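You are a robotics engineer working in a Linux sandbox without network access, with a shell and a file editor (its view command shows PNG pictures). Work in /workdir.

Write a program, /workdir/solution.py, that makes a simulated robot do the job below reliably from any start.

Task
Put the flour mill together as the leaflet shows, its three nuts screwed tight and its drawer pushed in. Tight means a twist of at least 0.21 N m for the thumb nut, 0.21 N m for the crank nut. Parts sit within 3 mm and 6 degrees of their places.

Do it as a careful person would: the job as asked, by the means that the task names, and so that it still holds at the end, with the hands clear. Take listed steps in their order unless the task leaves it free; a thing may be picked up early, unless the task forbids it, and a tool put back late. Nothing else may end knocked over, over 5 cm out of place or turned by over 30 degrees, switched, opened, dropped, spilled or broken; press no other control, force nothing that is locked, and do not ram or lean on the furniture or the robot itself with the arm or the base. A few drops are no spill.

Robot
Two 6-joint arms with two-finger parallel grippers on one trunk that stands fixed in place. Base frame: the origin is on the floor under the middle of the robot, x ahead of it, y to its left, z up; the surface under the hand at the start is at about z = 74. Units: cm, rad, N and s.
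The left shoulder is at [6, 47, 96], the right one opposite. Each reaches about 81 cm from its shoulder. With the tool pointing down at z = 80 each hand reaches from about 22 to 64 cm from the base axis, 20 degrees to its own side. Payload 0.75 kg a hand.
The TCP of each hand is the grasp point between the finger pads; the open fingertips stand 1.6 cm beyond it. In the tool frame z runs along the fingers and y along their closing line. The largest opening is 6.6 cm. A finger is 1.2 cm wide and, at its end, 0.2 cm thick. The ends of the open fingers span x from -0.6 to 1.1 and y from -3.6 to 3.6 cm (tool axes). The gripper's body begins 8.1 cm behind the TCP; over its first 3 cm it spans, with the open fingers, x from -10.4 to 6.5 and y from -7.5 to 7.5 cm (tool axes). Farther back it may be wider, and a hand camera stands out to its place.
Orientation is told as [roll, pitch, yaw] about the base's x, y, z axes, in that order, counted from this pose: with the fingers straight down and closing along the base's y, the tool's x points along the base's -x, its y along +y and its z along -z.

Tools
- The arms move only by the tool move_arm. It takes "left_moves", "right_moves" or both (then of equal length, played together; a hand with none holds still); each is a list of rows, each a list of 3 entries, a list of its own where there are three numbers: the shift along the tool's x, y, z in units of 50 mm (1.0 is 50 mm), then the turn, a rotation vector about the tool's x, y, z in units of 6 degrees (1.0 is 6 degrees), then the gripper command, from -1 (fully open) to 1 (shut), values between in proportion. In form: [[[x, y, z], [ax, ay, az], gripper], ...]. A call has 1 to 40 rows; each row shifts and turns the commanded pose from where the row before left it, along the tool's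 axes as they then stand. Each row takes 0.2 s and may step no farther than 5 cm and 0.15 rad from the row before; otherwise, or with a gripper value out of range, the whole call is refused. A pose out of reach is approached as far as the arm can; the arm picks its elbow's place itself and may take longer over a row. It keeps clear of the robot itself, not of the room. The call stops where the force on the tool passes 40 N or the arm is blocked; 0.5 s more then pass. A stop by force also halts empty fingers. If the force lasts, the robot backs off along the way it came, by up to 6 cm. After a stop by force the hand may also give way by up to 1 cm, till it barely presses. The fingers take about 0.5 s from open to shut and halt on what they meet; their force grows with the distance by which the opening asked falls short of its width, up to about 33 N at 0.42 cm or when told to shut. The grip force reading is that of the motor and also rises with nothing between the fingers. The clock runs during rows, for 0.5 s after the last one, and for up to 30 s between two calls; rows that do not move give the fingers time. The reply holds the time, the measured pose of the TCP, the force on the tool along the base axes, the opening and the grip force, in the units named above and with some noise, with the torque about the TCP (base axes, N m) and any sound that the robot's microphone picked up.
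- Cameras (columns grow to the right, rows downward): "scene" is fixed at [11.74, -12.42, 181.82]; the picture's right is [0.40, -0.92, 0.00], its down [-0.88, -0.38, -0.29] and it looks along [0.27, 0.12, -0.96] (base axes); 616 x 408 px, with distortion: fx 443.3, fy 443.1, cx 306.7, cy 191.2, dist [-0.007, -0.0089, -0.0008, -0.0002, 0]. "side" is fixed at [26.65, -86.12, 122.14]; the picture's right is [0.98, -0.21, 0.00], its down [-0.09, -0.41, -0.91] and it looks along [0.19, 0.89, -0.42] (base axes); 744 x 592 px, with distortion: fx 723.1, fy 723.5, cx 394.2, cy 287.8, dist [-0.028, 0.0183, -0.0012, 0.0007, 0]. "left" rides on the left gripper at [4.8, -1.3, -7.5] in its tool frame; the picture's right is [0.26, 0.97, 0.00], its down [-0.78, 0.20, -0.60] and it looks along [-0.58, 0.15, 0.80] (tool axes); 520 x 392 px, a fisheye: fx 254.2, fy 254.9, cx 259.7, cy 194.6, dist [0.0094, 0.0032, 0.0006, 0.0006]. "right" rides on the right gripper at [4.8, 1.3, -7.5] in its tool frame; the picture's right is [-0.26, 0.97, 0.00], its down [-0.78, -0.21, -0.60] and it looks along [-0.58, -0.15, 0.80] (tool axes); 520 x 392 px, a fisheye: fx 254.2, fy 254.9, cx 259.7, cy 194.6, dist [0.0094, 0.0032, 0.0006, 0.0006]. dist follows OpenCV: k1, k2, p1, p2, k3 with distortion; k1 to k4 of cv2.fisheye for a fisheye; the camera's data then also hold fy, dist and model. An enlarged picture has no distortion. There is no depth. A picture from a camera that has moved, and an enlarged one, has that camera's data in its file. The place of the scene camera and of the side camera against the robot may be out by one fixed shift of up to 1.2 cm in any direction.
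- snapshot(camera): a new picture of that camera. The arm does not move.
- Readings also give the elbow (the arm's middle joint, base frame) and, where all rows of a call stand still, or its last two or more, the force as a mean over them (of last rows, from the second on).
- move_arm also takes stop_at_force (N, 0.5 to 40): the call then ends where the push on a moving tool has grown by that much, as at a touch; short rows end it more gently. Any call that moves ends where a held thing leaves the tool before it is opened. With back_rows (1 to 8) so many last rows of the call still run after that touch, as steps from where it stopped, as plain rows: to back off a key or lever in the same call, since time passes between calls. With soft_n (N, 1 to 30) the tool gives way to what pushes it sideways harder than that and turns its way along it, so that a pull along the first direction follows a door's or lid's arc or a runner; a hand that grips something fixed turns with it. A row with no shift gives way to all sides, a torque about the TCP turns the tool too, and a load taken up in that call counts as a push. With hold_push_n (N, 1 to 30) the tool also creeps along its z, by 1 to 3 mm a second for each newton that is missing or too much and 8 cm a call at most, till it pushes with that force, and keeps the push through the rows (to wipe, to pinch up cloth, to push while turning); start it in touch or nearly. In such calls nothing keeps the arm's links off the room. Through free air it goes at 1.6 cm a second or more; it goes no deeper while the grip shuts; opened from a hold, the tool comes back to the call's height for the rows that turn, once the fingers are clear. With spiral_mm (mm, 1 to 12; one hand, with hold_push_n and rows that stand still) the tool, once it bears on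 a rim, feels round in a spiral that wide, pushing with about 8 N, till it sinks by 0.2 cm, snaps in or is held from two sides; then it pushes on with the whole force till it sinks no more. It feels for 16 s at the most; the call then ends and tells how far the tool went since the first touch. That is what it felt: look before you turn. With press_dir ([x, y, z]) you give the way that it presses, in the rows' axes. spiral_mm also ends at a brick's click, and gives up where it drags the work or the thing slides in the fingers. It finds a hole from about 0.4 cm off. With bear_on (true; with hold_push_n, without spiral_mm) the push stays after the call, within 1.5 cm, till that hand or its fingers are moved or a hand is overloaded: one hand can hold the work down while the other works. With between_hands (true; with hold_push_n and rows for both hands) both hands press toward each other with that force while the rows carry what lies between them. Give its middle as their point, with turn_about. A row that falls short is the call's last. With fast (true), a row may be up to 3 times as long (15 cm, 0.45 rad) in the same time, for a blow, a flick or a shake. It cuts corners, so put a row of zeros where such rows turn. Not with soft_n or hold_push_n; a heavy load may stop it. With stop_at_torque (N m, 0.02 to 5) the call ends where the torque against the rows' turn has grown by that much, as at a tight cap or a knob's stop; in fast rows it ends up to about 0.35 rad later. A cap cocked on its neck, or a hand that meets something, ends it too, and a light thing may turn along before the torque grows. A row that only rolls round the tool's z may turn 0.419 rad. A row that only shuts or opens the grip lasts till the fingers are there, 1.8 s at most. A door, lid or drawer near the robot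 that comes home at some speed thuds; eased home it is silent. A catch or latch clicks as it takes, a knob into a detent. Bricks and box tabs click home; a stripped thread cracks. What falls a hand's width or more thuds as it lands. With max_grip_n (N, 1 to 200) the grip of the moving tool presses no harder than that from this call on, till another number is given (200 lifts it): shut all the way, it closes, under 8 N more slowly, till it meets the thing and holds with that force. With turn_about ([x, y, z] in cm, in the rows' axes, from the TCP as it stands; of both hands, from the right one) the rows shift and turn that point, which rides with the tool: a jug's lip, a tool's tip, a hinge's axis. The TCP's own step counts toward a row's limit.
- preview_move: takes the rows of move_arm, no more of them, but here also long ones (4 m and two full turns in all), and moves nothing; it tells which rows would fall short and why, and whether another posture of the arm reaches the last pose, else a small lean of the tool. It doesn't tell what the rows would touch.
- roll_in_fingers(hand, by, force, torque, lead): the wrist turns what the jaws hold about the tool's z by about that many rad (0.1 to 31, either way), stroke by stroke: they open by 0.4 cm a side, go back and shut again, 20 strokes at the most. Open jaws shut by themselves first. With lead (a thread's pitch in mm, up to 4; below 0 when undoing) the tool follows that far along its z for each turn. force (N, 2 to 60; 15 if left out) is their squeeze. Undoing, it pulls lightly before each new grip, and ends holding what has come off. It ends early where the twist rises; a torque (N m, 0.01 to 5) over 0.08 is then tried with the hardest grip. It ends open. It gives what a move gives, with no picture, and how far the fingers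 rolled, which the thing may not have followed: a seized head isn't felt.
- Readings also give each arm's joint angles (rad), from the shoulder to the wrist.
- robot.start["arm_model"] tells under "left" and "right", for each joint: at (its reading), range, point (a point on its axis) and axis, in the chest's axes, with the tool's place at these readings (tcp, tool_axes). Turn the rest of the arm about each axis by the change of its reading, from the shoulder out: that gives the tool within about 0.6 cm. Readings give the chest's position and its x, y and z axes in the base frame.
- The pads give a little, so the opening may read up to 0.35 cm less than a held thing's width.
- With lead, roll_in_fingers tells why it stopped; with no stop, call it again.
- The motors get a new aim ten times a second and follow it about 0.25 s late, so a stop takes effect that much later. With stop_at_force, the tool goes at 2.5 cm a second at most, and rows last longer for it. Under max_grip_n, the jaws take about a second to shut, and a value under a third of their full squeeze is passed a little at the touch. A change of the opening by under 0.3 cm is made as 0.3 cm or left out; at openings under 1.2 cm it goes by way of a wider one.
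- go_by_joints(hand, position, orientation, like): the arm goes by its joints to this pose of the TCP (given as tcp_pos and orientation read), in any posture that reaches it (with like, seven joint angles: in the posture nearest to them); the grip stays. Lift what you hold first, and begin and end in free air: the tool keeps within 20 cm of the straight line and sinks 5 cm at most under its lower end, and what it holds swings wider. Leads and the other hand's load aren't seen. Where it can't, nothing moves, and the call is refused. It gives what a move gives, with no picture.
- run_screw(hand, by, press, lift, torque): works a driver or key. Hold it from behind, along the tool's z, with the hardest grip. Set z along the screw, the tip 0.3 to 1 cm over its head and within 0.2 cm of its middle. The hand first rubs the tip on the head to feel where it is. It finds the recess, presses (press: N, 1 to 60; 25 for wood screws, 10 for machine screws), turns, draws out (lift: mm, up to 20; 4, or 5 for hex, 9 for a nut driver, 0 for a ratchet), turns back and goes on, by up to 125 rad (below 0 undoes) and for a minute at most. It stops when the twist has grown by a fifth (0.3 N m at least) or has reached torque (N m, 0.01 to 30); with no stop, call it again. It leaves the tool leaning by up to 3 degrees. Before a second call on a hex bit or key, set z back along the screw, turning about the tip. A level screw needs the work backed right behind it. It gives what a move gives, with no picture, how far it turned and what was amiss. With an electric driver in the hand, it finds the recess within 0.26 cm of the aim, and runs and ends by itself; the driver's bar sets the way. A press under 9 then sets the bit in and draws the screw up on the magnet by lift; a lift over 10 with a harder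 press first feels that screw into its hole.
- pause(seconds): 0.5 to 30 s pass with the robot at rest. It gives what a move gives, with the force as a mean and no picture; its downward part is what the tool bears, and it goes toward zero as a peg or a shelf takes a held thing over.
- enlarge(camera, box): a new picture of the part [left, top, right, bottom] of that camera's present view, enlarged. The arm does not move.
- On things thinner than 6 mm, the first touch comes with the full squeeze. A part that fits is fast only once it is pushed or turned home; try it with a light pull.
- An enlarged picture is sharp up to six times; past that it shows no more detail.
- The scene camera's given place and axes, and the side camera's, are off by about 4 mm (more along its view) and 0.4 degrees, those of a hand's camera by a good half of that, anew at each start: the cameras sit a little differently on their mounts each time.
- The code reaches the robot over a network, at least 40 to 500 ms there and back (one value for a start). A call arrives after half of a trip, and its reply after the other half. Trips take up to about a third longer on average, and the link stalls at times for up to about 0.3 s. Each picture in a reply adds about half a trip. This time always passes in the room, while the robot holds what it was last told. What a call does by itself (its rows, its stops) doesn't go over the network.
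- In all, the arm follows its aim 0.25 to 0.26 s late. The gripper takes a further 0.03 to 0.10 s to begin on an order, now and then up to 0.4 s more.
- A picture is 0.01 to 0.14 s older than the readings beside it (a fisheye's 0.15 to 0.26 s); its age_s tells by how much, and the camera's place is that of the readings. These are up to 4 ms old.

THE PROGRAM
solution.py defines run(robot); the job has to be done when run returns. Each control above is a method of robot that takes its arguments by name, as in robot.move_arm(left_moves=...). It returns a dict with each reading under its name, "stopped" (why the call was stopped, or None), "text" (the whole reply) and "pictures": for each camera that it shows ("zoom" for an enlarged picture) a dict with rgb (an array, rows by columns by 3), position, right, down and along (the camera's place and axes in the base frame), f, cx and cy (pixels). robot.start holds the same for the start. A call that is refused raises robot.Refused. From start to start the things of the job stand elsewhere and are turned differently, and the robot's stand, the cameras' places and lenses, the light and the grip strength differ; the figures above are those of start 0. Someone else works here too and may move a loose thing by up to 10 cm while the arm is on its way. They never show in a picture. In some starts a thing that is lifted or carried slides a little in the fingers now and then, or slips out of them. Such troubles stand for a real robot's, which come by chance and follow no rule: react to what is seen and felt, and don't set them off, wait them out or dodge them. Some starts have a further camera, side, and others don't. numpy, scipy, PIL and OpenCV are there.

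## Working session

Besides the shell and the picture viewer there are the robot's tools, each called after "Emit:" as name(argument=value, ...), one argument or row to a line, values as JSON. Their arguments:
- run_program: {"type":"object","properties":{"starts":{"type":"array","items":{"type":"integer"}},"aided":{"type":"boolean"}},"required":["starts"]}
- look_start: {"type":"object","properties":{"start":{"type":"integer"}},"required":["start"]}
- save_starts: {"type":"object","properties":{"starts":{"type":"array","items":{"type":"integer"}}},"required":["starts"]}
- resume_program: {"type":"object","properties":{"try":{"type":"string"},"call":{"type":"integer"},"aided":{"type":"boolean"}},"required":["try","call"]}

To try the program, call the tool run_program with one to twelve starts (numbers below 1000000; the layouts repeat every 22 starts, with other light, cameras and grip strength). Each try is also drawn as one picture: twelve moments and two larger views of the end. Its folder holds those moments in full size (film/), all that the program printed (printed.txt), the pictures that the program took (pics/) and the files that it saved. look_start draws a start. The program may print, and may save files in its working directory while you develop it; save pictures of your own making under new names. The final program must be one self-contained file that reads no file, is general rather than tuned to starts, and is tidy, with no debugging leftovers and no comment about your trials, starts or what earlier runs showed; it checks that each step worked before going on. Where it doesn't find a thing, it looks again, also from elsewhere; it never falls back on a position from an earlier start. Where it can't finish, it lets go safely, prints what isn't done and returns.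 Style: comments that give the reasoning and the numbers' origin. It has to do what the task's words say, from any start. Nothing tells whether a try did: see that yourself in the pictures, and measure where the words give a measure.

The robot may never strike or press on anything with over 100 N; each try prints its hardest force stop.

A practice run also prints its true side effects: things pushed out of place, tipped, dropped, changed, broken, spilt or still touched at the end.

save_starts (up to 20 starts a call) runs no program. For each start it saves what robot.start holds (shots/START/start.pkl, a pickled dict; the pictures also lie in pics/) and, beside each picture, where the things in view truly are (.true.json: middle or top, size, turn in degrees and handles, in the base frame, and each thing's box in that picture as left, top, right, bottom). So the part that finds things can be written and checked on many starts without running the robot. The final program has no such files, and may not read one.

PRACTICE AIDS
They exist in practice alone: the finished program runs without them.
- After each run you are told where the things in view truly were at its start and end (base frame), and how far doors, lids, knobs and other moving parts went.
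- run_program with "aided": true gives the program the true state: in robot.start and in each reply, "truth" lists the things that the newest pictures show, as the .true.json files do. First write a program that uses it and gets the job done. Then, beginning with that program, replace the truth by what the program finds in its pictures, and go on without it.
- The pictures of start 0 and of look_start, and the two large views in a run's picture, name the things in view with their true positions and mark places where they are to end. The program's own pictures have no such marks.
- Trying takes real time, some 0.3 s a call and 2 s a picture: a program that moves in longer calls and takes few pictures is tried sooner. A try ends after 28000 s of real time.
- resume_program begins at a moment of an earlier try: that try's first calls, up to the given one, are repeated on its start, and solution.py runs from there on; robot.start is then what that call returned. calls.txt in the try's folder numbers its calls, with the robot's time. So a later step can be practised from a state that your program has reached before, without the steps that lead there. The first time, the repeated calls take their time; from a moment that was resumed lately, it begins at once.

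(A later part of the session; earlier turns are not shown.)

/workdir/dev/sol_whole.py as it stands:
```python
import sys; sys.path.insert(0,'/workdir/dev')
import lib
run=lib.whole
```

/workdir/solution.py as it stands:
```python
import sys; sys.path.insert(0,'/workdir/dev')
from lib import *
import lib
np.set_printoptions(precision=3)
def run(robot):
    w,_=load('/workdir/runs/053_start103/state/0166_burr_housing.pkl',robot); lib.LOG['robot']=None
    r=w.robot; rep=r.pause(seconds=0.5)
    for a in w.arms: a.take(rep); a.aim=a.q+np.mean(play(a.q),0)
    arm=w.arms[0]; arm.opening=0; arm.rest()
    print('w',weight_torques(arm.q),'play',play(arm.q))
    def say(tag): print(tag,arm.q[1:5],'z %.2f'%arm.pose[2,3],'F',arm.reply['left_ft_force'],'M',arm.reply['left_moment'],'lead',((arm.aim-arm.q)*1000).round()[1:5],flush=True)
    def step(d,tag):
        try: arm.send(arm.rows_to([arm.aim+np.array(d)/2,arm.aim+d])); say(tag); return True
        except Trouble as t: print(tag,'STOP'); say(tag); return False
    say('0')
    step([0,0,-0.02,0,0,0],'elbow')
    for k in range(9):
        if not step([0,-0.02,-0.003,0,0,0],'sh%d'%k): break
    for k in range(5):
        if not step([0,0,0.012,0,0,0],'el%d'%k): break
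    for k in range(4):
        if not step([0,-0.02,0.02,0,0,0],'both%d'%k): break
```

```bash
cd /workdir && cat src/82_plan.py src/90_job.py
```

```text
# ---------------------------------------------------------------------------
# Which arm, and which hold
# ---------------------------------------------------------------------------

Plan = collections.namedtuple("Plan", "ease arm hold here there")   # here, there: the part's turns
MIDDLE = (36, 0)     # both arms reach this spot with room to turn the hand


def best_plan(here, there):
    """From each arm's options at two places, the best way from the one to the other, or None."""
    plans = [Plan(here[arm][hold][0] + there[arm][hold][0], arm, hold, here[arm][hold][1], there[arm][hold][1])
             for arm in here for hold in here[arm] if hold in there[arm]]
    return max(plans, key=lambda plan: plan.ease, default=None)


def spaces(world, *without):
    """Each arm's space once the other arm is parked."""
    return {arm: Space(world, arm, (world.other(arm), *without)) for arm in world.arms}


def both(world, thing, T, clear=LIFT, fold=None, without=(), makeshift=False):
    return {arm: options(space, thing, T, holds_of(thing.kind, makeshift), clear, fold)
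            for arm, space in spaces(world, thing, *without).items()}


def ways_to_take(world, thing, without=()):
    """The options where the part is now; makeshift ones only if it has toppled, or if the mill bars all others."""
    if not is_toppled(thing.pose):
        here = both(world, thing, thing.pose, without=without)
        if any(here.values()) or any(both(world, thing, thing.pose, without=world.loose()).values()):
            return here
    return both(world, thing, thing.pose, without=without, makeshift=True)


def take(world, thing, plan, lift=LIFT):
    park(world, world.other(plan.arm))
    thing.relabel(plan.here)
    note('  take', thing.kind, plan.arm.side, plan.hold, round(plan.ease, 2), round(plan.here / DEG), round(plan.there / DEG))
    pick(world, plan.arm, thing, plan.hold, lift)


def free_places(world, thing, near, keep_off=(), lying=False):
    """Poses on the bare table with room for the fingers, the nearest to a spot first."""
    others = [apply(t.pose, t.cloud) for t in world.things if t.known and t is not thing] + list(keep_off)
    taken = cKDTree(np.concatenate([*others, world.fence])[:, :2])
    poses = attitudes(thing, (45 if lying else 22.5) * DEG, not lying, lying)
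    for spot in sorted(itertools.product(np.arange(28, 58, 3.0), np.arange(-51, 43, 3.0)),
                       key=lambda spot: math.dist(spot, near[:2])):
        for T in (shifted(T, (*spot, TABLE)) for T in poses):
            points = apply(T, thing.cloud[::4])[:, :2]
            if world.on_table(points) and taken.query(points, distance_upper_bound=3)[0].min() > 2.0:
                yield T


def put_down(world, arm, place):
    """Set the held part on the table, feeling for it."""
    thing, way = arm.held, Way(world, arm, inverse(world.base.pose) @ place, pose(R=place[:3, :3].T), 0.5)
    travel(world, arm, way.hand_at(2.0))
    survey(world, arm)
    world.look(arm.side, thing, slips(arm))
    way.go(0.7)
    way.sink(-0.6, 0.3, 0.0)
    thing.fell = is_toppled(place) or lean_of(inverse(place) @ thing.pose) > 5 * DEG
    let_go(world, arm, None)
    turn = rot((0, 0, yaw_of(thing.pose @ inverse(place))))
    thing.reset(None, pose((*thing.pose[:2, 3], place[2, 3]), turn @ place[:3, :3]), np.zeros(6))
    thing.loosen(PUSHED[0])
    confirm(world, arm, thing)


def best_relay(world, thing, near, there=None, keep_off=(), lying=False):
    """The best way to a free place near a spot, from which the part can go on with one of the options `there`.

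    Returns (the ease of the worse half, the first half's plan, the place), or None.
    """
    here, room, found = ways_to_take(world, thing), spaces(world, thing), []

    def plan_via(place, end):
        return {arm: options(room[arm], thing, place, end[arm], LIFT) for arm in world.arms}

    places = free_places(world, thing, near, keep_off, lying) if any(here.values()) else ()
    for place in itertools.islice(places, 48 if lying else None):     # there is no end of ways to lie
        second = best_plan(plan_via(place, there), there) if there else Plan(0.0, *[None] * 4)
        first = second and best_plan(here, plan_via(place, here))
        if first:
            found.append((first.ease + second.ease, min(first.ease, second.ease), first, place))
            if len(found) >= (8 if lying or max(choice[1] for choice in found) > -2 else 30):
                break
    return max(found, key=lambda choice: choice[0])[1:] if found else None


def relay(world, thing, found):
    """Carry out what best_relay has found; False if that is nothing."""
    if found:
        _, plan, place = found
        note('  aside', thing.kind, place[:2, 3], round(yaw_of(place) / DEG), round(lean_of(place) / DEG))
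        take(world, thing, plan)
        put_down(world, plan.arm, spun(place, plan.there))
    return bool(found)


def disc(x, y, radius):
    return np.concatenate([at_height(circle(r, x, y), TABLE) for r in np.arange(1, radius, 2)])


def neighbours(world, thing, points, within=np.inf):
    """The other loose parts, by their distance from some points."""
    tree = cKDTree(points)
    apart = {t: tree.query(apply(t.pose, t.cloud))[0].min() for t in world.loose() if t is not thing}
    return [t for t in sorted(apart, key=apart.get) if apart[t] < within]


def set_aside(world, thing, keep_off=(), depth=2):
    """Move a part, if possible not into the middle; or else a neighbour that hems it in. False if neither can be done."""
    near = thing.pose[:3, 3]
    return (relay(world, thing, best_relay(world, thing, near, keep_off=[*keep_off, disc(*MIDDLE, 10)])
                  or best_relay(world, thing, near, keep_off=keep_off))
            or make_room(world, thing, keep_off, depth))


def make_room(world, thing, keep_off=(), depth=2):
    """Where its neighbours keep the hands from a part, move the nearest of them. False if that cannot help."""
    def count(*without):
        return sum(map(len, ways_to_take(world, thing, without).values()))

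    near, now = neighbours(world, thing, apply(thing.pose, thing.cloud))[:3], count()
    keep_off = [disc(*apply(thing.pose, thing.mesh.middle)[:2], 12), *keep_off]
    return any(count(*others) > now and set_aside(world, others[0], keep_off, depth - 1)
               for others in ([[t] for t in near] + [near[:2], near] if depth else ()))


def clear_middle(world, thing):
    """Make room in which the part can go from hand to hand. False if there is nothing to move."""
    return any(set_aside(world, other, [disc(*MIDDLE, 14)]) for other in neighbours(world, thing, [(*MIDDLE, TABLE)], 12))


def bring_nearer(world, thing, there, count, lying=False):
    """One move toward a place from which the part can go on; `count` such moves have gone before."""
    def anywhere_else():     # it may take two relays
        return relay(world, thing, best_relay(world, thing, MIDDLE, None, [apply(thing.pose, thing.cloud)], lying))

    in_reach = any(ways_to_take(world, thing).values())
    if not (in_reach and (relay(world, thing, best_relay(world, thing, MIDDLE, there, lying=lying))
                          or count % 3 and clear_middle(world, thing) or anywhere_else() or clear_middle(world, thing))
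            or make_room(world, thing)):
        raise Trouble(f"no hand can get at the {thing.kind}")


def stand_up(world, thing):
    """Set a part that has toppled on its foot; if need be, by way of another of its sides."""
    for count in range(4):
        if is_toppled(thing.pose) and not relay(world, thing, best_relay(world, thing, MIDDLE)):
            upright = both(world, thing, flat(*MIDDLE, TABLE), fold=ROUND, without=world.things, makeshift=True)
            bring_nearer(world, thing, upright, count, lying=True)


def fetch(world, thing, goal, clear, fold=None, failed=()):
    """Pick the part up in a hold that also suits its goal, and return that plan.

    A part that lies the wrong way, or by the wrong arm, is first set down elsewhere.
    The holds of the plans that have `failed` are taken only if there are no others.
    """
    if thing.kind != "spindle":     # which is too slender to stand on the table
        stand_up(world, thing)
    lying = is_toppled(thing.pose)
    there = both(world, thing, goal, clear, fold, makeshift=lying)
    if not any(there.values()):
        raise Trouble(f"no hand can reach the {thing.kind}'s place")
    for plan in failed:
        if sum(map(len, there.values())) > 1:
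            there[plan.arm].pop(plan.hold, None)
    for count in range(9):
        plan = best_plan(ways_to_take(world, thing), there)
        if not plan:
            bring_nearer(world, thing, there, count, lying)
            continue
        easier = plan.ease < -2.7 and count < 2 and best_relay(world, thing, MIDDLE, there, lying=lying)
        if not (easier and easier[0] >= plan.ease + 1 and relay(world, thing, easier)):
            take(world, thing, plan)
            return plan
    raise Trouble(f"no hand can take the {thing.kind} to its place")


def lay_by(world, arm):
    """Set the held part down at the nearest place that the hand can get to as it holds it."""
    thing, space = arm.held, Space(world, arm)
    for lying in (False, True):
        for place, turn in itertools.product(free_places(world, thing, MIDDLE, lying=lying), turns(KINDS[thing.kind].fold)):
            hand = spun(place, turn) @ inverse(thing.local)
            if (ease(space, [hand, backed(hand, 3.0), raised(hand, 2.0)], min(arm.gap + 1.6, WIDEST)) or -9) > -1.5:
                return put_down(world, arm, spun(place, turn))
    raise Trouble(f"there is no place to set the {thing.kind} down")
# ---------------------------------------------------------------------------
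# The job
# ---------------------------------------------------------------------------

# The leaflet's steps. seat: the part's foot in the base's axes, from the heights of what lies under it;
# gates: how far above that it meets the tip of a stud, a shoulder or a hole; low: where the hand lets go.
# lead: how far before the first gate its way begins; the drawer's is short, or the hand would meet the shelf.
Step = collections.namedtuple("Step", "name kind seat gates low lead", defaults=(0.0, 2.5))
STEPS = [
    Step("lower bushing", "bushing", (0, 0, 5.75), [1.05]),
    Step("spindle", "spindle", (0, 0, 5.85), [1.8]),
    Step("cone burr", "burr", (0, 0, 8.2), [13.15, 2.45]),
    Step("burr housing", "housing", (0, 0, PLATE_TOP), [12.2]),
    Step("first spacer", "spacer", (STUD_X, 0, 7.56), [11.44]),
    Step("second spacer", "spacer", (-STUD_X, 0, 7.56), [11.44]),
    Step("hopper", "hopper", (0, 0, 10.72), [10.6, 0.68]),
    Step("bridge", "bridge", (0, 0, 16.36), [5.0, 2.64]),
    Step("upper bushing", "bushing", (0, 0, 16.31), [5.04, 1.05]),
    Step("first thumb nut", "thumb nut", (-STUD_X, 0, 17.36), [1.64], 0.65),
    Step("second thumb nut", "thumb nut", (STUD_X, 0, 17.36), [1.64], 0.65),
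    Step("crank", "crank", (0, 0, CRANK_FOOT), [3.05, 1.77]),
    Step("crank nut", "crank nut", (0, 0, 20.3), [1.05], 0.65),
    Step("drawer", "drawer", (0, -2.16, 1.2), [9.5, 9.1], 4.2, 1.2),
]
TRIES = 8


class Fitting:
    """One step of the leaflet, with what is known about it from one try to the next."""

    def __init__(self, world, step):
        self.world, self.step = world, step
        self.thing = self.plan = self.way = None
        self.failed = []       # plans whose holds did not get the part to its place
        self.on = False
        self.axes = pose(R=rot((math.pi / 2, 0, 0))) if step.kind == "drawer" else np.eye(4)
        self.fold = {"crank": 4, "crank nut": ROUND}.get(step.kind, KINDS[step.kind].fold)

    @property
    def seat(self):
        world, yaw = self.world, 0.0
        if self.step.kind == "spindle":  # its square is set so that either hand can bring the crank straight on
            left, right = (apply(inverse(world.base.pose), arm.shoulder) for arm in world.arms)
            yaw = np.angle(sum(np.exp(4j * math.atan2(y, x)) for x, y, _ in (left, right))) / 4
        elif self.step.kind in ("burr", "crank"):
            yaw = yaw_of(world.all("spindle")[0].local)
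        return flat(*self.step.seat, yaw)

    @property
    def course(self):
        """The pose at which the hand lets go, and the shift from there to where the way begins."""
        frame, step = self.world.base.pose @ self.seat, self.step
        out = (frame @ self.axes)[:3, 2]
        return shifted(frame, step.low * out), (step.gates[0] + step.lead - step.low) * out

    def choose(self):
        """Of two like parts, the one that is easier to bring; the one on this stud's side is preferred."""
        world = self.world
        loose = [thing for thing in world.all(self.step.kind) if thing.parent is None]
        if len(loose) == 1:
            return loose[0]
        there = both(world, loose[0], *self.course)

        def worth(thing):
            plan = best_plan(both(world, thing, thing.pose), there)
            aside = apply(inverse(world.base.pose), thing.pose[:3, 3])[0]
            return (plan.ease if plan else -20) + 0.01 * self.step.seat[0] * aside
        return max(loose, key=worth)

    def way_for(self, arm, turn):
        seat, nose = spun(self.seat, turn), (0, 0, 0)
        if self.step.kind == "drawer":     # it has 0.4 cm of room above it, and is carried in at half of that
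            seat, nose = raised(seat, 0.2), (0, 6.05, 2.1)
        return Way(self.world, arm, seat, self.axes, self.step.gates[0] + 0.15, nose)

    def take_up(self):
        """Get the part into a hand, and onto its way."""
        world, thing, gate = self.world, self.thing, self.step.gates[0]
        if thing.parent in world.arms and (self.plan in self.failed
                                           or not self.way.is_open(self.step.low, gate + self.step.lead)):
            self.way = None
            lay_by(world, thing.parent)    # it needs a new hold
        if thing.parent is world.base:    # it is stuck on its way
            here = both(world, thing, thing.pose, 0 * UP)
            plan = best_plan(here, here)
            if not plan:
                raise Trouble(f"no hand can get at the {thing.kind}")
            take(world, thing, plan, 0 * UP)
            now = yaw_of(inverse(world.base.pose @ self.seat) @ thing.pose)
            self.way = self.way_for(plan.arm, now - wrap(now, 2 * math.pi / self.fold))
            return
        if thing.parent is None:
            self.way = None
            self.plan = fetch(world, thing, *self.course, self.fold, self.failed)
            self.way = self.way_for(self.plan.arm, self.plan.there)
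        try:
            self.way.approach(gate, self.step.lead)
        except Trouble:
            if self.way.arm.gap > 0.15:    # a part may slip out of the best of holds
                self.failed.append(self.plan)
            raise
        if not self.way.is_open(self.step.low, gate + 1.0):
            raise Trouble(f"the {thing.kind} has slid in the fingers")

    def put_on(self):
        world, thing, step = self.world, self.thing, self.step
        self.take_up()
        way = self.way
        pass_gates(way, step.gates)
        if "nut" in step.kind:   # it stops where its thread takes
            way.sink(step.low - 0.1, 0.5, 3.0)
        else:
            work_down(way, step.low + 0.25, *way.pace)
            way.go(step.low - 0.1, push=2.0 * (step.low == 0))
        note('   seat', way.offset[:3], way.offset[3:] / DEG)
        if not let_go(world, way.arm, world.base):
            thing.known = False
            raise Trouble(f"the {thing.kind} is not seen in its place")
        self.check()

    def check(self):
        """The part is to sit within 3 mm and 6 degrees; once seen there, it is known to rest on its seat."""
        thing, step = self.thing, self.step
        x, y, height = apply(inverse(self.seat @ self.axes), thing.local[:3, 3])
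        note('   check', step.name, round(x, 2), round(y, 2), round(height, 2), round(lean_of(thing.local) / DEG, 1), round(yaw_of(thing.local) / DEG))
        lean = lean_of(thing.local)     # on a crank that droops, it lifts the hub's middle
        if math.hypot(x, y) > 0.5 or lean > 8 * DEG or height > step.low + (0.5 if step.low else 0.25 + 1.1 * lean):
            raise Trouble(f"the {thing.kind} is not home")
        place = apply(self.seat @ self.axes, (0, 0, height if step.low else 0))
        thing.reset(self.world.base, flat(*place, yaw_of(thing.local)), sigmas(0.03, (0.25, 0.25, 2)))
        if step.kind == "crank":
            seat_crank(self.world, thing, yaw_of(thing.local), 2)
        self.on = True

    def secure(self):
        world, thing, kind = self.world, self.thing, self.step.kind
        if kind == "thumb nut":
            tighten_thumb_nut(world, thing, self.seat)
        elif kind == "crank nut":
            tighten_crank_nut(world, thing, self.seat)
        elif kind == "drawer":
            push_drawer(world, thing, self.seat)
        if "nut" in kind:
            thing.local = self.seat
        if kind not in ("spindle", "crank"):     # these two go on turning
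            world.absorb(thing)

    def sort_out(self):
        """After a mishap: get the hands free of the work, and learn where the part is now."""
        thing, way, gate = self.thing, self.way, self.step.gates[0]
        free_hands(self.world, way and way.arm)
        if way and way.arm.held and norm(way.offset[:2]) < 3.5 and way.height < gate + 1.0:
            way.aside = np.zeros(3)
            way.go(gate + 1.5)
        if way and not thing.known and not self.on:
            self.seek_on_way()

    def seek_on_way(self):
        """A part that left the fingers over its place has slid down to its seat, or to one of its gates."""
        world, thing, way = self.world, self.thing, self.way
        for name in (way.arm.side, "side", "scene"):
            for height in [self.step.low] + self.step.gates if name in world.cameras else []:
                thing.reset(world.base, way.seat @ self.axes @ pose(height * UP) @ inverse(self.axes), SLID[0])
                picture = world.close_up(name, thing, border=2.0)
                world.see(picture, world.base, PUSHED[:1])
                if world.see(picture, thing, SLID[1:]) and thing.support > 0.45:
                    thing.known = True
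                    return
        thing.hang_on(None)
        thing.fell = True

    def attempt(self):
        find_all(self.world)
        if not self.thing or self.thing.parent is None:
            self.thing = self.choose()
        self.on = self.on and self.thing.parent is self.world.base
        if not self.on and self.thing.parent is self.world.base:
            with contextlib.suppress(Trouble):
                self.check()
        if not self.on:
            self.put_on()
        self.secure()


def holds_still(world, arm):
    """Whatever keeps the fingers apart is still between them, however it has slid."""
    arm.grip(0)
    if arm.gap < 0.15:
        return False
    world.look(arm.side, arm.held, [(2.5 ** 2) * slip for slip in map(arm.held.wander, slips(arm))], 2.0)
    return True


def get_clear(world, arm):
    """Open an empty hand, and draw it back from whatever it is near."""
    if arm.opening == 0:
        arm.grip(arm.gap + 1.5)
    if Space(world, arm).hand_room(arm.pose, arm.q, arm.gap) < 1.0:
        arm.follow(arm.line(raised(backed(arm.pose, 3.0), 0.5), 0.6), free=False)


def free_hands(world, busy=None):
    """Set down what is still in a hand, other than the busy one, and draw the empty hands clear."""
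    for arm in world.arms:
        if arm.held and not holds_still(world, arm):
            arm.held.hang_on(None)
            arm.held.known, arm.held.fell, arm.held = False, True, None
        if not arm.held:
            get_clear(world, arm)
    for arm in world.arms:
        if arm.held and arm is not busy:
            lay_by(world, arm)


def keep_at(name, attempt, sort_out):
    for left in range(TRIES - 1, -1, -1):
        try:
            if left < TRIES - 1:
                sort_out()
            return attempt()
        except Trouble as trouble:
            if not left:
                raise
            print(f"{name}: {trouble}; trying again")


def prepare(world):
    """Fold the arms away, out of the cameras' view, and learn how the hands' cameras sit."""
    for arm in world.arms:
        arm.rest()
        arm.follow(joint_line(arm.q, arm.need(rest_pose(arm))))     # up and outward, over everything
        world.set_camera(arm)


def leave(world):
    """Set down whatever is still in a hand, and take the hands away."""
    with contextlib.suppress(Trouble):
        free_hands(world)
    for arm in world.arms:
        with contextlib.suppress(Trouble):
            if not arm.held:
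                park(world, arm)


def run(robot):
    world, to_do = World(robot), list(STEPS)

    def all_clear():
        free_hands(world)
        find_all(world)

    try:
        prepare(world)
        keep_at("kit", lambda: (find_all(world), get_bearings(world)), all_clear)
        try:
            keep_at("base", lambda: place_base(world), all_clear)
        except Trouble as trouble:     # the job may still be done where it stands
            print(f"base: {trouble}; it stays where it is")
            all_clear()
        while to_do:
            note('#####', to_do[0].name, world)
            fitting = Fitting(world, to_do[0])
            keep_at(to_do[0].name, fitting.attempt, fitting.sort_out)
            to_do.pop(0)
        keep_at("crank", lambda: turn_crank(world, world.all("crank")[0], 0.0, 2.5 * DEG), all_clear)
        print("The mill is put together.")
    except Trouble as trouble:
        print(f"Stopped: {trouble}. Not done: {', '.join(step.name for step in to_do) or 'aligning the crank'}.")
    leave(world)
```

```bash
cd /workdir && cat src/85_nuts.py src/87_crank.py src/88_base.py
```

```text
# ---------------------------------------------------------------------------
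# Nuts. The hand cannot stand upright over the mill, which is too far away for
# that; so it stays tilted and swings about the thread's axis, stroke by stroke.
# ---------------------------------------------------------------------------

SWING_STEP = 7.5 * DEG
PITCH = 0.1          # of an M6 thread
Swing = collections.namedtuple("Swing", "merit hold first last")


def best_swing(world, arm, nut, without=(), also=()):
    """The best clockwise stroke, of 45 to 135 degrees, on a nut that sits on its thread; or None."""
    space, n = Space(world, arm, (nut, *without), also), round(2 * math.pi / SWING_STEP)
    axis = world.base.pose @ flat(*nut.local[:3, 3])
    swings = []
    for hold in KINDS[nut.kind].holds:
        eases = [ease(space, [raised(spun(axis, k * SWING_STEP) @ hold.hand, by) for by in (0, -0.3)], hold.opening)
                 for k in range(n)]
        for first, length in itertools.product(range(n), range(6, 19)):
            run = [eases[(first - k) % n] for k in range(length + 1)]
            if None not in run:
                swings.append(Swing(2 * math.log(length) + 0.5 * (min(run) + np.mean(run)) - hold.toll,
                                    hold, first * SWING_STEP, (first - length) * SWING_STEP))
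    return max(swings, key=lambda swing: swing.merit, default=None)


class Spanner:
    """A hand at work on a nut whose seat is a pose in the base's axes."""

    def __init__(self, world, arm, nut, seat, swing):
        self.world, self.arm, self.nut, self.seat, self.hold = world, arm, nut, seat, swing.hold
        # The twist is read about every 33 degrees, so that it is not always at the same spot of the nut's eight sides.
        self.marks = np.linspace(swing.first, swing.last, round((swing.first - swing.last) / (33 * DEG)) + 1)
        self.angle = swing.first
        self.most = 0.0       # the greatest twist felt

    @property
    def height(self):
        return self.nut.local[2, 3] - self.seat[2, 3]

    def hand_at(self, angle, by=0.0):
        return self.world.base.pose @ flat(*self.seat[:2, 3], self.nut.local[2, 3] + by, angle) @ self.hold.hand

    def swing(self, goal, by=0.0):
        """Returns the moment about the vertical (N m) at the end. Briskly, because a grip that slips creeps."""
        angles = np.linspace(self.angle, goal, int(abs(goal - self.angle) / 0.13) + 2)[1:]
        self.angle = goal
        self.arm.follow([self.arm.need(self.hand_at(angle, by)) for angle in angles], self.arm.opening > 0)
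        return self.arm.reply[self.arm.side + "_moment"][2]

    def look(self):
        """The mill creeps over the table under the side loads of the strokes, and the spindle leans in its bushings.

        Where a picture shows the nut poorly, the next grip tells whether it is there.
        """
        world, nut = self.world, self.nut
        world.base.loosen(sigmas((0.04, 0.04, 0), (0, 0, 0.3)))
        nut.loosen(sigmas((0, 0, 0.04), 0))
        world.belief.forget(nut.index[5:], [10 * DEG])
        picture = world.close_up(self.arm.side, nut, border=2.0)
        world.see(picture, world.base, PUSHED)
        return world.see(picture, nut, (sigmas((0.01, 0.01, 0.3), 0.1), sigmas((0.12, 0.12, 0.1), (0.5, 0.5, 15))))

    def turn(self, mark):
        """With the nut gripped, go on to the mark; returns the moment there."""
        sunk = min(PITCH * (self.angle - mark) / (2 * math.pi), max(self.height, 0))
        self.nut.local = flat(*self.nut.local[:3, 3] - sunk * UP, mark)
        return self.swing(mark, -0.15)     # bearing down a little starts the thread

    def stroke(self, idle, near):
        """Grip and turn once. Near the seat, add up the signs that the nut is tight; 1 is enough.

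        A moment is read to about 0.1 N m, so it takes one of 0.45, or two of 0.33, or three of 0.29.
        A nut that stands fast may also work its way out of the fingers.
        """
        arm, nut = self.arm, self.nut
        close_in(arm, self.hand_at(self.angle), 0.15)
        shut_on(arm, nut, self.hold.width)
        for mark, bias in list(zip(self.marks[1:], idle))[0 if near else -1:]:
            try:
                moment = self.turn(mark) - bias
            except Trouble:
                if not near or arm.gap > 1.0:     # anything but the nut's slipping out
                    raise
                nut.tightness += 0.25
                return
            self.most = max(self.most, moment)
            nut.tightness += 4 * max(0.0, moment - 0.2)
            note('   stroke', 'h %.2f gap %.2f twist %.2f tight %.2f' % (self.height, arm.gap, moment, nut.tightness))
            if nut.tightness >= 1:
                return


def screw_down(world, arm, nut, seat, swing):
    """Run the nut down and tighten it, till the fingers feel well over the 0.21 N m that are asked for."""
    spanner = Spanner(world, arm, nut, seat, swing)
    marks = spanner.marks
    arm.grip(swing.hold.opening)
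    travel(world, arm, backed(spanner.hand_at(marks[0]), 3.0))
    survey(world, arm)
    if not (spanner.look() or spanner.look()):
        nut.known = False
        raise Trouble(f"the {nut.kind} is not seen on its thread")
    arm.follow(arm.line(spanner.hand_at(marks[0]), 0.6))
    # The joints' own friction shows in the moment; a stroke with open fingers tells how much of it.
    idle = [spanner.swing(mark) for mark in marks[1:]]
    note('   swing', arm.side, marks / DEG, 'idle', np.array(idle))
    turned, start = 0.0, spanner.height
    for count in itertools.count():
        spanner.swing(marks[0])
        near = spanner.height < 0.15
        if near or count % 2 == 0:
            spanner.look()
        if turned > (start - max(spanner.height, 0)) / PITCH * 2 * math.pi + 6 * math.pi:
            raise Trouble(f"the {nut.kind} turns, but does not draw tight")
        turned += marks[0] - marks[-1]
        spanner.stroke(idle, near)
        if nut.tightness >= 1:
            break
        arm.grip(swing.hold.opening)
    withdraw(arm, swing.hold.opening)
    spanner.look()
    if spanner.height > 0.25:
        nut.tightness = 0.0
        raise Trouble(f"the {nut.kind} binds above its seat")
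    print(f"A {nut.kind} is tight: it stood a twist of {spanner.most:.2f} N m.")


def tighten_thumb_nut(world, nut, seat):
    swings = [(best_swing(world, arm, nut, (world.other(arm),)), arm) for arm in world.arms]
    swing, arm = max(swings, key=lambda pair: pair[0].merit if pair[0] else -np.inf)
    if not swing:
        raise Trouble("no hand can turn the thumb nut")
    park(world, world.other(arm))
    screw_down(world, arm, nut, seat, swing)
# ---------------------------------------------------------------------------
# The crank by its knob, and the drawer's last push
# ---------------------------------------------------------------------------

KNOB_HOLDS = pinches((CRANK_ARM, 0, 4.0), 2.6, (35, 42, 25, 52, 62))


def arc(first, last, step=SWING_STEP):
    return np.linspace(first, last, int(abs(last - first) / step) + 2)


def crank_at(world, angle):
    return world.base.pose @ flat(0, 0, CRANK_FOOT, angle)


def knob_strokes(world, arm, crank, goal):
    """For each hold on the knob, how far it takes the crank toward the goal: (merit, hold, angles)."""
    space, now = Space(world, arm, without=(crank, world.other(arm))), yaw_of(crank.local)
    short = wrap(goal - now)
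    for hold, whole in itertools.product(KNOB_HOLDS, (short, short - math.copysign(2 * math.pi, short))):
        start = crank_at(world, now) @ hold.hand
        eases, angles = [ease(space, [start, backed(start, HOVER)], hold.opening)], [now]
        if eases[0] is None:
            continue
        for angle in arc(now, now + whole)[1:]:
            T = crank_at(world, angle) @ hold.hand
            eases.append(ease(space, [T, backed(T, 3.0)], hold.opening))
            if eases[-1] is None or eases[-1] < -2.5:
                break
            angles.append(angle)
        left = abs(now + whole - angles[-1])
        if len(angles) > 1:
            yield min(eases[:len(angles)]) - hold.toll - 2 * left - 3 * (left > 0.01), hold, angles


def grip_knob(world, arm, crank, hold):
    park(world, world.other(arm))
    reach_for(world, arm, crank, hold)
    shut_on(arm, crank, hold.width)


def seat_crank(world, crank, angle, doubt):
    """Till its nut is tight, the crank droops by up to 4 degrees on the square."""
    crank.reset(world.base, flat(0, 0, CRANK_FOOT, angle), sigmas(0.05, (1.0, 3.0, doubt)))


def lead_crank(world, arm, crank, hand, first, last):
    """The burr drags and the arm is soft, so the hand is led on by as much as it stays behind."""
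    angles = arc(first, last, 0.1)[1:]
    for _ in range(3):
        arm.follow([arm.need(crank_at(world, angle) @ hand) for angle in angles], free=False)
        x, y, _ = apply(inverse(world.base.pose) @ arm.pose @ inverse(hand), (CRANK_ARM, 0, 4.0))
        behind = wrap(last - math.atan2(y, x))
        note('      behind', behind / DEG)
        if abs(behind) < 1.0 * DEG:
            break
        angles = angles[-1] + np.clip(behind, -0.1, 0.1) * np.array([0.5, 0.9])
    arm.relax()
    world.base.loosen(PUSHED[0] / 3)
    seat_crank(world, crank, last - behind, 2)


def turn_crank(world, crank, goal, within):
    """Swing the crank to this angle in the base's axes; the hand turns with it, so that nothing slips."""
    for _ in range(6):
        if abs(wrap(goal - yaw_of(crank.local))) < within:
            return
        strokes = [(stroke, arm) for arm in world.arms for stroke in knob_strokes(world, arm, crank, goal)]
        if not strokes:
            break
        (_, hold, angles), arm = max(strokes, key=lambda pair: pair[0][0])
        note('   crank', arm.side, round(angles[0] / DEG), round(angles[-1] / DEG))
        grip_knob(world, arm, crank, hold)
        lead_crank(world, arm, crank, hold.hand, angles[0] + wrap(yaw_of(crank.local) - angles[0]), angles[-1])
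        withdraw(arm, hold.opening)
        survey(world, arm)
        confirm(world, arm, crank)
    raise Trouble("the crank cannot be turned to its place")


def holding_plans(world, nut, holder):
    """How this hand can hold the knob while the other turns the nut: (merit, holder, the crank's angle, hold)."""
    crank, = world.all("crank")
    # The crank lies along the bridge, toward the holder; best where it is also to end.
    angle = 0.0 if apply(inverse(world.base.pose), holder.shoulder)[0] > 0 else math.pi
    arm = world.other(holder)
    space = Space(world, holder, (crank, arm))
    for hold in KNOB_HOLDS:
        # The soft arm gives way by about 2 cm under the nut's twist.
        poses = [crank_at(world, angle - give) @ hold.hand for give in (0, 2 / CRANK_ARM)]
        worth = ease(space, poses + [backed(poses[0], HOVER)], hold.opening)
        if worth is not None and worth > -1.5:
            clouds = [body_cloud(holder, holder.need(T), hold.width) for T in poses]
            swing = best_swing(world, arm, nut, (crank, holder), clouds + [apply(crank_at(world, angle), crank.cloud)])
            if swing:
                yield swing.merit + worth - hold.toll - 0.3 * angle, holder, angle, hold


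def tighten_crank_nut(world, nut, seat):
    """The spindle would turn with the nut, so the other hand holds the crank meanwhile."""
    crank, = world.all("crank")
    plans = [plan for holder in world.arms for plan in holding_plans(world, nut, holder)]
    if not plans:
        raise Trouble("no hand can hold the crank while the other turns its nut")
    _, holder, angle, hold = max(plans, key=lambda plan: plan[0])
    turn_crank(world, crank, angle, 12 * DEG)     # the rest is done in the holding grip
    grip_knob(world, holder, crank, hold)
    try:
        lead_crank(world, holder, crank, hold.hand, angle + wrap(yaw_of(crank.local) - angle), angle)
        arm, given = world.other(holder), holder.need(crank_at(world, angle - 2 / CRANK_ARM) @ hold.hand)
        swing = best_swing(world, arm, nut, also=[body_cloud(holder, given, hold.width)])
        if not swing:
            raise Trouble("there is no room to turn the crank nut")
        screw_down(world, arm, nut, seat, swing)
        park(world, arm)
    finally:
        withdraw(holder, hold.opening)
        seat_crank(world, crank, yaw_of(crank.local), 6)
    confirm(world, holder, crank)


def push_drawer(world, drawer, seat):
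    """Push the drawer home, with a fingertip on its front at either side of the knob."""
    plans = []
    for arm, tilt in itertools.product(world.arms, (42, 35, 48)):
        R = tool_axes(math.pi / 2, tilt * DEG)
        hand = pose((0, -3.81, 2.5) - R @ (FINGER[-1][1], 0, TIP), R)
        poses = [drawer.pose @ shifted(hand, (0, -1.0, 0)), world.base.pose @ seat @ shifted(hand, (0, -0.5, 0))]
        worth = ease(Space(world, arm, without=(drawer, world.other(arm))), poses, 4.0)
        if worth is not None:
            plans.append((worth - 0.1 * norm(arm.pose[:3, 3] - poses[0][:3, 3]), arm, hand))
    if not plans:
        raise Trouble("no hand can push the drawer")
    _, arm, hand = max(plans, key=lambda plan: plan[0])
    park(world, world.other(arm))
    reach_for(world, arm, drawer, Hold(shifted(hand, (0, -1.0, 0)), 2.5, 0.0))
    inward = world.base.pose[:3, 1]
    for push in (2.0, 5.0, 9.0):     # the mill itself slides at about 15 N
        home = world.base.pose @ seat @ hand
        arm.follow(arm.line(shifted(home, 0.2 * inward), 0.35), False, push * inward, PAD)
        arm.follow(arm.line(shifted(home, -2.0 * inward), 0.6), free=False)
        drawer.reset(world.base, seat, sigmas((0.08, 0.1, 0.02), 0.3))
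        picture = world.close_up(arm.side, drawer, border=2.0)
        world.see(picture, world.base, PUSHED[:1])
        seen = world.see(picture, drawer, (sigmas((0.1, 0.4, 0.02), 1), sigmas((0.1, 1.5, 0.05), 1)))
        note('   drawer', push, seen, drawer.local[:3, 3] - seat[:3, 3])
        if seen and drawer.local[1, 3] > seat[1, 3] - 0.2:
            return
    raise Trouble("the drawer does not go home")
# ---------------------------------------------------------------------------
# Moving the base. It is too heavy to lift, but slides when led by a stud.
# ---------------------------------------------------------------------------

STUD_WIDTH = 0.65
STUD_HOLDS = pinches((0, 0, PLATE_TOP + 2.5), 2.5, (42, 35, 50))     # opened wide, for the base is seen from afar only
STRENGTH = 7.5     # N m about its waist; beyond that an arm gives way so far that it counts as blocked
Move = collections.namedtuple("Move", "poses holds force")
FOOT = np.array(block(np.linspace(-8.5, 8.5, 18), np.linspace(-6.2, 6.2, 13), (0,)))
RUN_IN = np.array(block((-4, 0, 4), np.linspace(-22, -7, 6), (0,)))     # the drawer's
# The steps that leave the wrist the least choice: where it may be, in the base's axes, and how far
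# from a shoulder that may lie (cm, seen from above) with the elbow still bent by half a radian.
WRISTS = [([(0, 14.9, 0), (0, -14.9, 0)], 55.8),      # housing
          ([(14.6, 0, 0), (-14.6, 0, 0)], 55.8),      # bridge
          ([(STUD_X, 0, 0)], 70.0), ([(-STUD_X, 0, 0)], 70.0),     # spacers, from any side
          ([(0, -20, 0)], 57.0)]                      # drawer


def footprint(thing):
    """The thing seen from above, as far as it is lower than the base's top."""
    cloud = apply(thing.pose, thing.cloud)
    return cKDTree(cloud[cloud[:, 2] < TABLE + 8, :2])


def crowds(outline, points, room):
    return outline.query(points[:, :2], distance_upper_bound=room)[0].min() < room


def awkwardness(world, T, fixtures):
    """How badly the base stands at T: mostly the cm by which the work lies beyond easy reach."""
    shoulders = np.array([arm.shoulder[:2] for arm in world.arms])

    def far(points):
        return np.linalg.norm(apply(T, points)[:, None, :2] - shoulders, axis=2)

    over = sum(max(0.0, far(points).min() - most) for points, most in WRISTS)
    over += np.maximum(far([(0, 0, 0)]) - 69.5, 0).sum()     # the crank's nut takes both hands
    over += 2 * max(0.0, SHELF_X + 1 - apply(T, (0, -24.3, 0))[0])     # the hand's camera, as it brings the drawer
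    return over + 20 * any(crowds(outline, apply(T, RUN_IN), 1.5) for outline in fixtures)


def cramp(world, T):
    """More of the same, but slower to work out: the housing passes between the studs in few holds only,
    and with the base at T all of them may call for a wrist that is stretched straight."""
    hands = [raised(T, PLATE_TOP) @ hold.hand for hold in pinches((0, 0, 2.6), 5.8, (42, 48), (90, 270))]
    found = [posture(arm, [hand, backed(hand, HOVER), raised(hand, 7.5), raised(hand, 15)])
             for arm in world.arms for hand in hands]
    return 3 * max(0.0, -1.1 - max((option[0] for option in found if option), default=-5))


@functools.lru_cache(None)
def base_moves():
    """The moves in the base's own axes, with the holds that can lead it so, and the force that it takes.

    One stud is led at a set angle to the studs' line; the other follows like a bicycle's rear wheel.
    The pads would slip, so the stud has to go the way they close. The base slides at 18 N, and pivots at 10.
    """
    moves = []
    for side in (-1, 1):
        holds = clear_of(base_mesh(), [Hold(shifted(hold.hand, (side * STUD_X, 0, 0)), hold.width, hold.toll)
                                       for hold in STUD_HOLDS])
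        for steer in np.arange(-120, 121, 30) * DEG:
            motion = side * np.array([math.cos(steer), math.sin(steer), 0])
            stud = pose((side * STUD_X, 0, 0))
            step = stud @ flat(*1.5 * motion, 1.5 * math.sin(steer) / (2 * STUD_X)) @ inverse(stud)
            askew = {hold: 1 - abs(hold.hand[:3, 1] @ motion) for hold in holds}
            apt = [Hold(hold.hand, hold.width, hold.toll + 8 * askew[hold]) for hold in holds if askew[hold] < 0.15]
            force = motion * math.hypot(18 * math.cos(steer), 10 * math.sin(steer))
            moves += [Move([np.linalg.matrix_power(step, k) for k in range(count + 1)], apt, force)
                      for count in (2, 3, 4, 5, 6, 8, 10)]
    return moves


def stud_hold(room, start, move, strength):
    """The best (ease, arm, hold) to make this move from this pose of the base, or None."""
    plans = []
    for (arm, space), hold in itertools.product(room.items(), move.holds):
        hands = [start @ T @ hold.hand for T in move.poses]
        strain = max(abs(np.cross(hands[k][:3, 3] - arm.shoulder, (start @ move.poses[k])[:3, :3] @ move.force)[2]) / 100
                     for k in (0, -1))
        worth = None if strain > strength else ease(space, [backed(hands[-1], 3.0), backed(hands[0], HOVER), *hands], hold.opening)
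        if worth is not None and worth > -2.5:
            plans.append((worth - hold.toll, arm, hold))
    return max(plans, key=lambda plan: plan[0], default=None)


def next_move(world, strength):
    """The first of the one or two moves that help most for their trouble; or None.

    With it come the parts that are in its way, and the ground that both moves sweep.
    """
    base, moves = world.base, base_moves()
    loose = {t: footprint(t) for t in world.loose() if apply(t.pose, t.cloud)[:, 2].min() < TABLE + 0.2}
    fixtures = [footprint(t) for t in world.things if t.kind in ("board", "leaflet")]
    room, now = spaces(world, base, *loose), awkwardness(world, base.pose, fixtures) + cramp(world, base.pose)

    def toll(k):
        return 0.8 + 0.05 * len(moves[k].poses)

    @functools.lru_cache(None)
    def end(chain):
        return end(chain[:-1]) @ moves[chain[-1]].poses[-1] if chain else base.pose

    @functools.lru_cache(None)
    def in_the_way(chain):
        """The parts that the last move of the chain would meet; None if it cannot be made."""
        start, move = end(chain[:-1]), moves[chain[-1]]
        swept = np.concatenate([apply(start @ T, FOOT) for T in move.poses[1:]])
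        if world.on_table(swept[:, :2]) and not any(crowds(outline, swept, 0.8) for outline in fixtures):
            if stud_hold(room, start, move, strength):
                return frozenset(t for t, outline in loose.items() if crowds(outline, swept, 0.8))
        return None

    firsts = [(k,) for k in range(len(moves)) if now > 1.0 and in_the_way((k,)) is not None]
    chains = firsts + [first + (k,) for first in firsts for k in range(len(moves))]
    best = now, None
    for cost, chain in sorted((awkwardness(world, end(chain), fixtures) + sum(map(toll, chain)), chain) for chain in chains):
        if cost < best[0] and in_the_way(chain) is not None:
            cost += cramp(world, end(chain)) + 0.4 * len(in_the_way(chain[:1]) | in_the_way(chain))
            best = min(best, (cost, chain), key=lambda pair: pair[0])
    if best[1] is None:
        return None
    note('base move', round(now, 1), round(best[0], 1), *[np.r_[end(best[1][:k + 1])[:2, 3], yaw_of(end(best[1][:k + 1])) / DEG] for k in range(len(best[1]))], [t.kind for t in in_the_way(best[1][:1])])
    ground = [apply(end(best[1][:k]) @ T, FOOT) for k, number in enumerate(best[1]) for T in moves[number].poses]
    return moves[best[1][0]], in_the_way(best[1][:1]), ground


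def lead(arm, before, after, push):
    """Take the gripped stud from one pose of the hand to the next. Returns the push (N) that this took."""
    forward = unit(apply(after, PAD) - apply(before, PAD))
    while push < 30 and has_width(arm, STUD_WIDTH):
        arm.follow(arm.line(after, 0.6), False, push * forward, PAD)
        behind = arm.miss(after, PAD)[:3] @ forward
        note('   drag', round(push), round(behind, 2), arm.gap, arm.reply[arm.side + "_ft_force"])
        push += float(np.clip(3 * behind, -3, 4))
        if behind < 0.8:
            return push
    raise Trouble("the base does not slide")


def drag(world, arm, hold, move):
    """Lead the base along, as far as the arm gets; then find it anew. False if the arm was not up to it."""
    base = world.base
    park(world, world.other(arm))
    reach_for(world, arm, base, hold)
    shut_on(arm, base, STUD_WIDTH)
    path, push, done = [base.pose @ T for T in move.poses], 4.0, False
    with contextlib.suppress(Trouble):
        for before, after in zip(path, path[1:]):
            if arm.angles_for(after @ hold.hand, 0.05) is None:
                break
            push = lead(arm, before @ hold.hand, after @ hold.hand, push)
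            base.reset(None, after, PUSHED[1])
        done = True
    arm.relax()
    withdraw(arm, hold.opening)
    park(world, arm)
    base.known = False
    find_all(world)
    return done


def place_base(world):
    """Where the base stands too far off for one arm, or with its opening turned away, move it first."""
    strength = STRENGTH
    for _ in range(6):
        found = next_move(world, strength)
        if not found:
            return
        move, in_the_way, ground = found
        for thing in sorted(in_the_way, key=lambda thing: -thing.mesh.middle[2]):
            while crowds(footprint(thing), np.concatenate(ground), 0.8):
                if not set_aside(world, thing, ground):
                    raise Trouble(f"the {thing.kind} is in the base's way")
        plan = stud_hold(spaces(world, world.base), world.base.pose, move, 1.05 * strength)
        if not plan:
            raise Trouble("no hand can get at the base's studs")
        if not drag(world, *plan[1:], move):
            strength *= 0.8
```

```bash
cd /workdir && cp dev/sol_whole.py solution.py && rm -rf src_b056 && cp -r src src_b056
```

```text
(no output)
```

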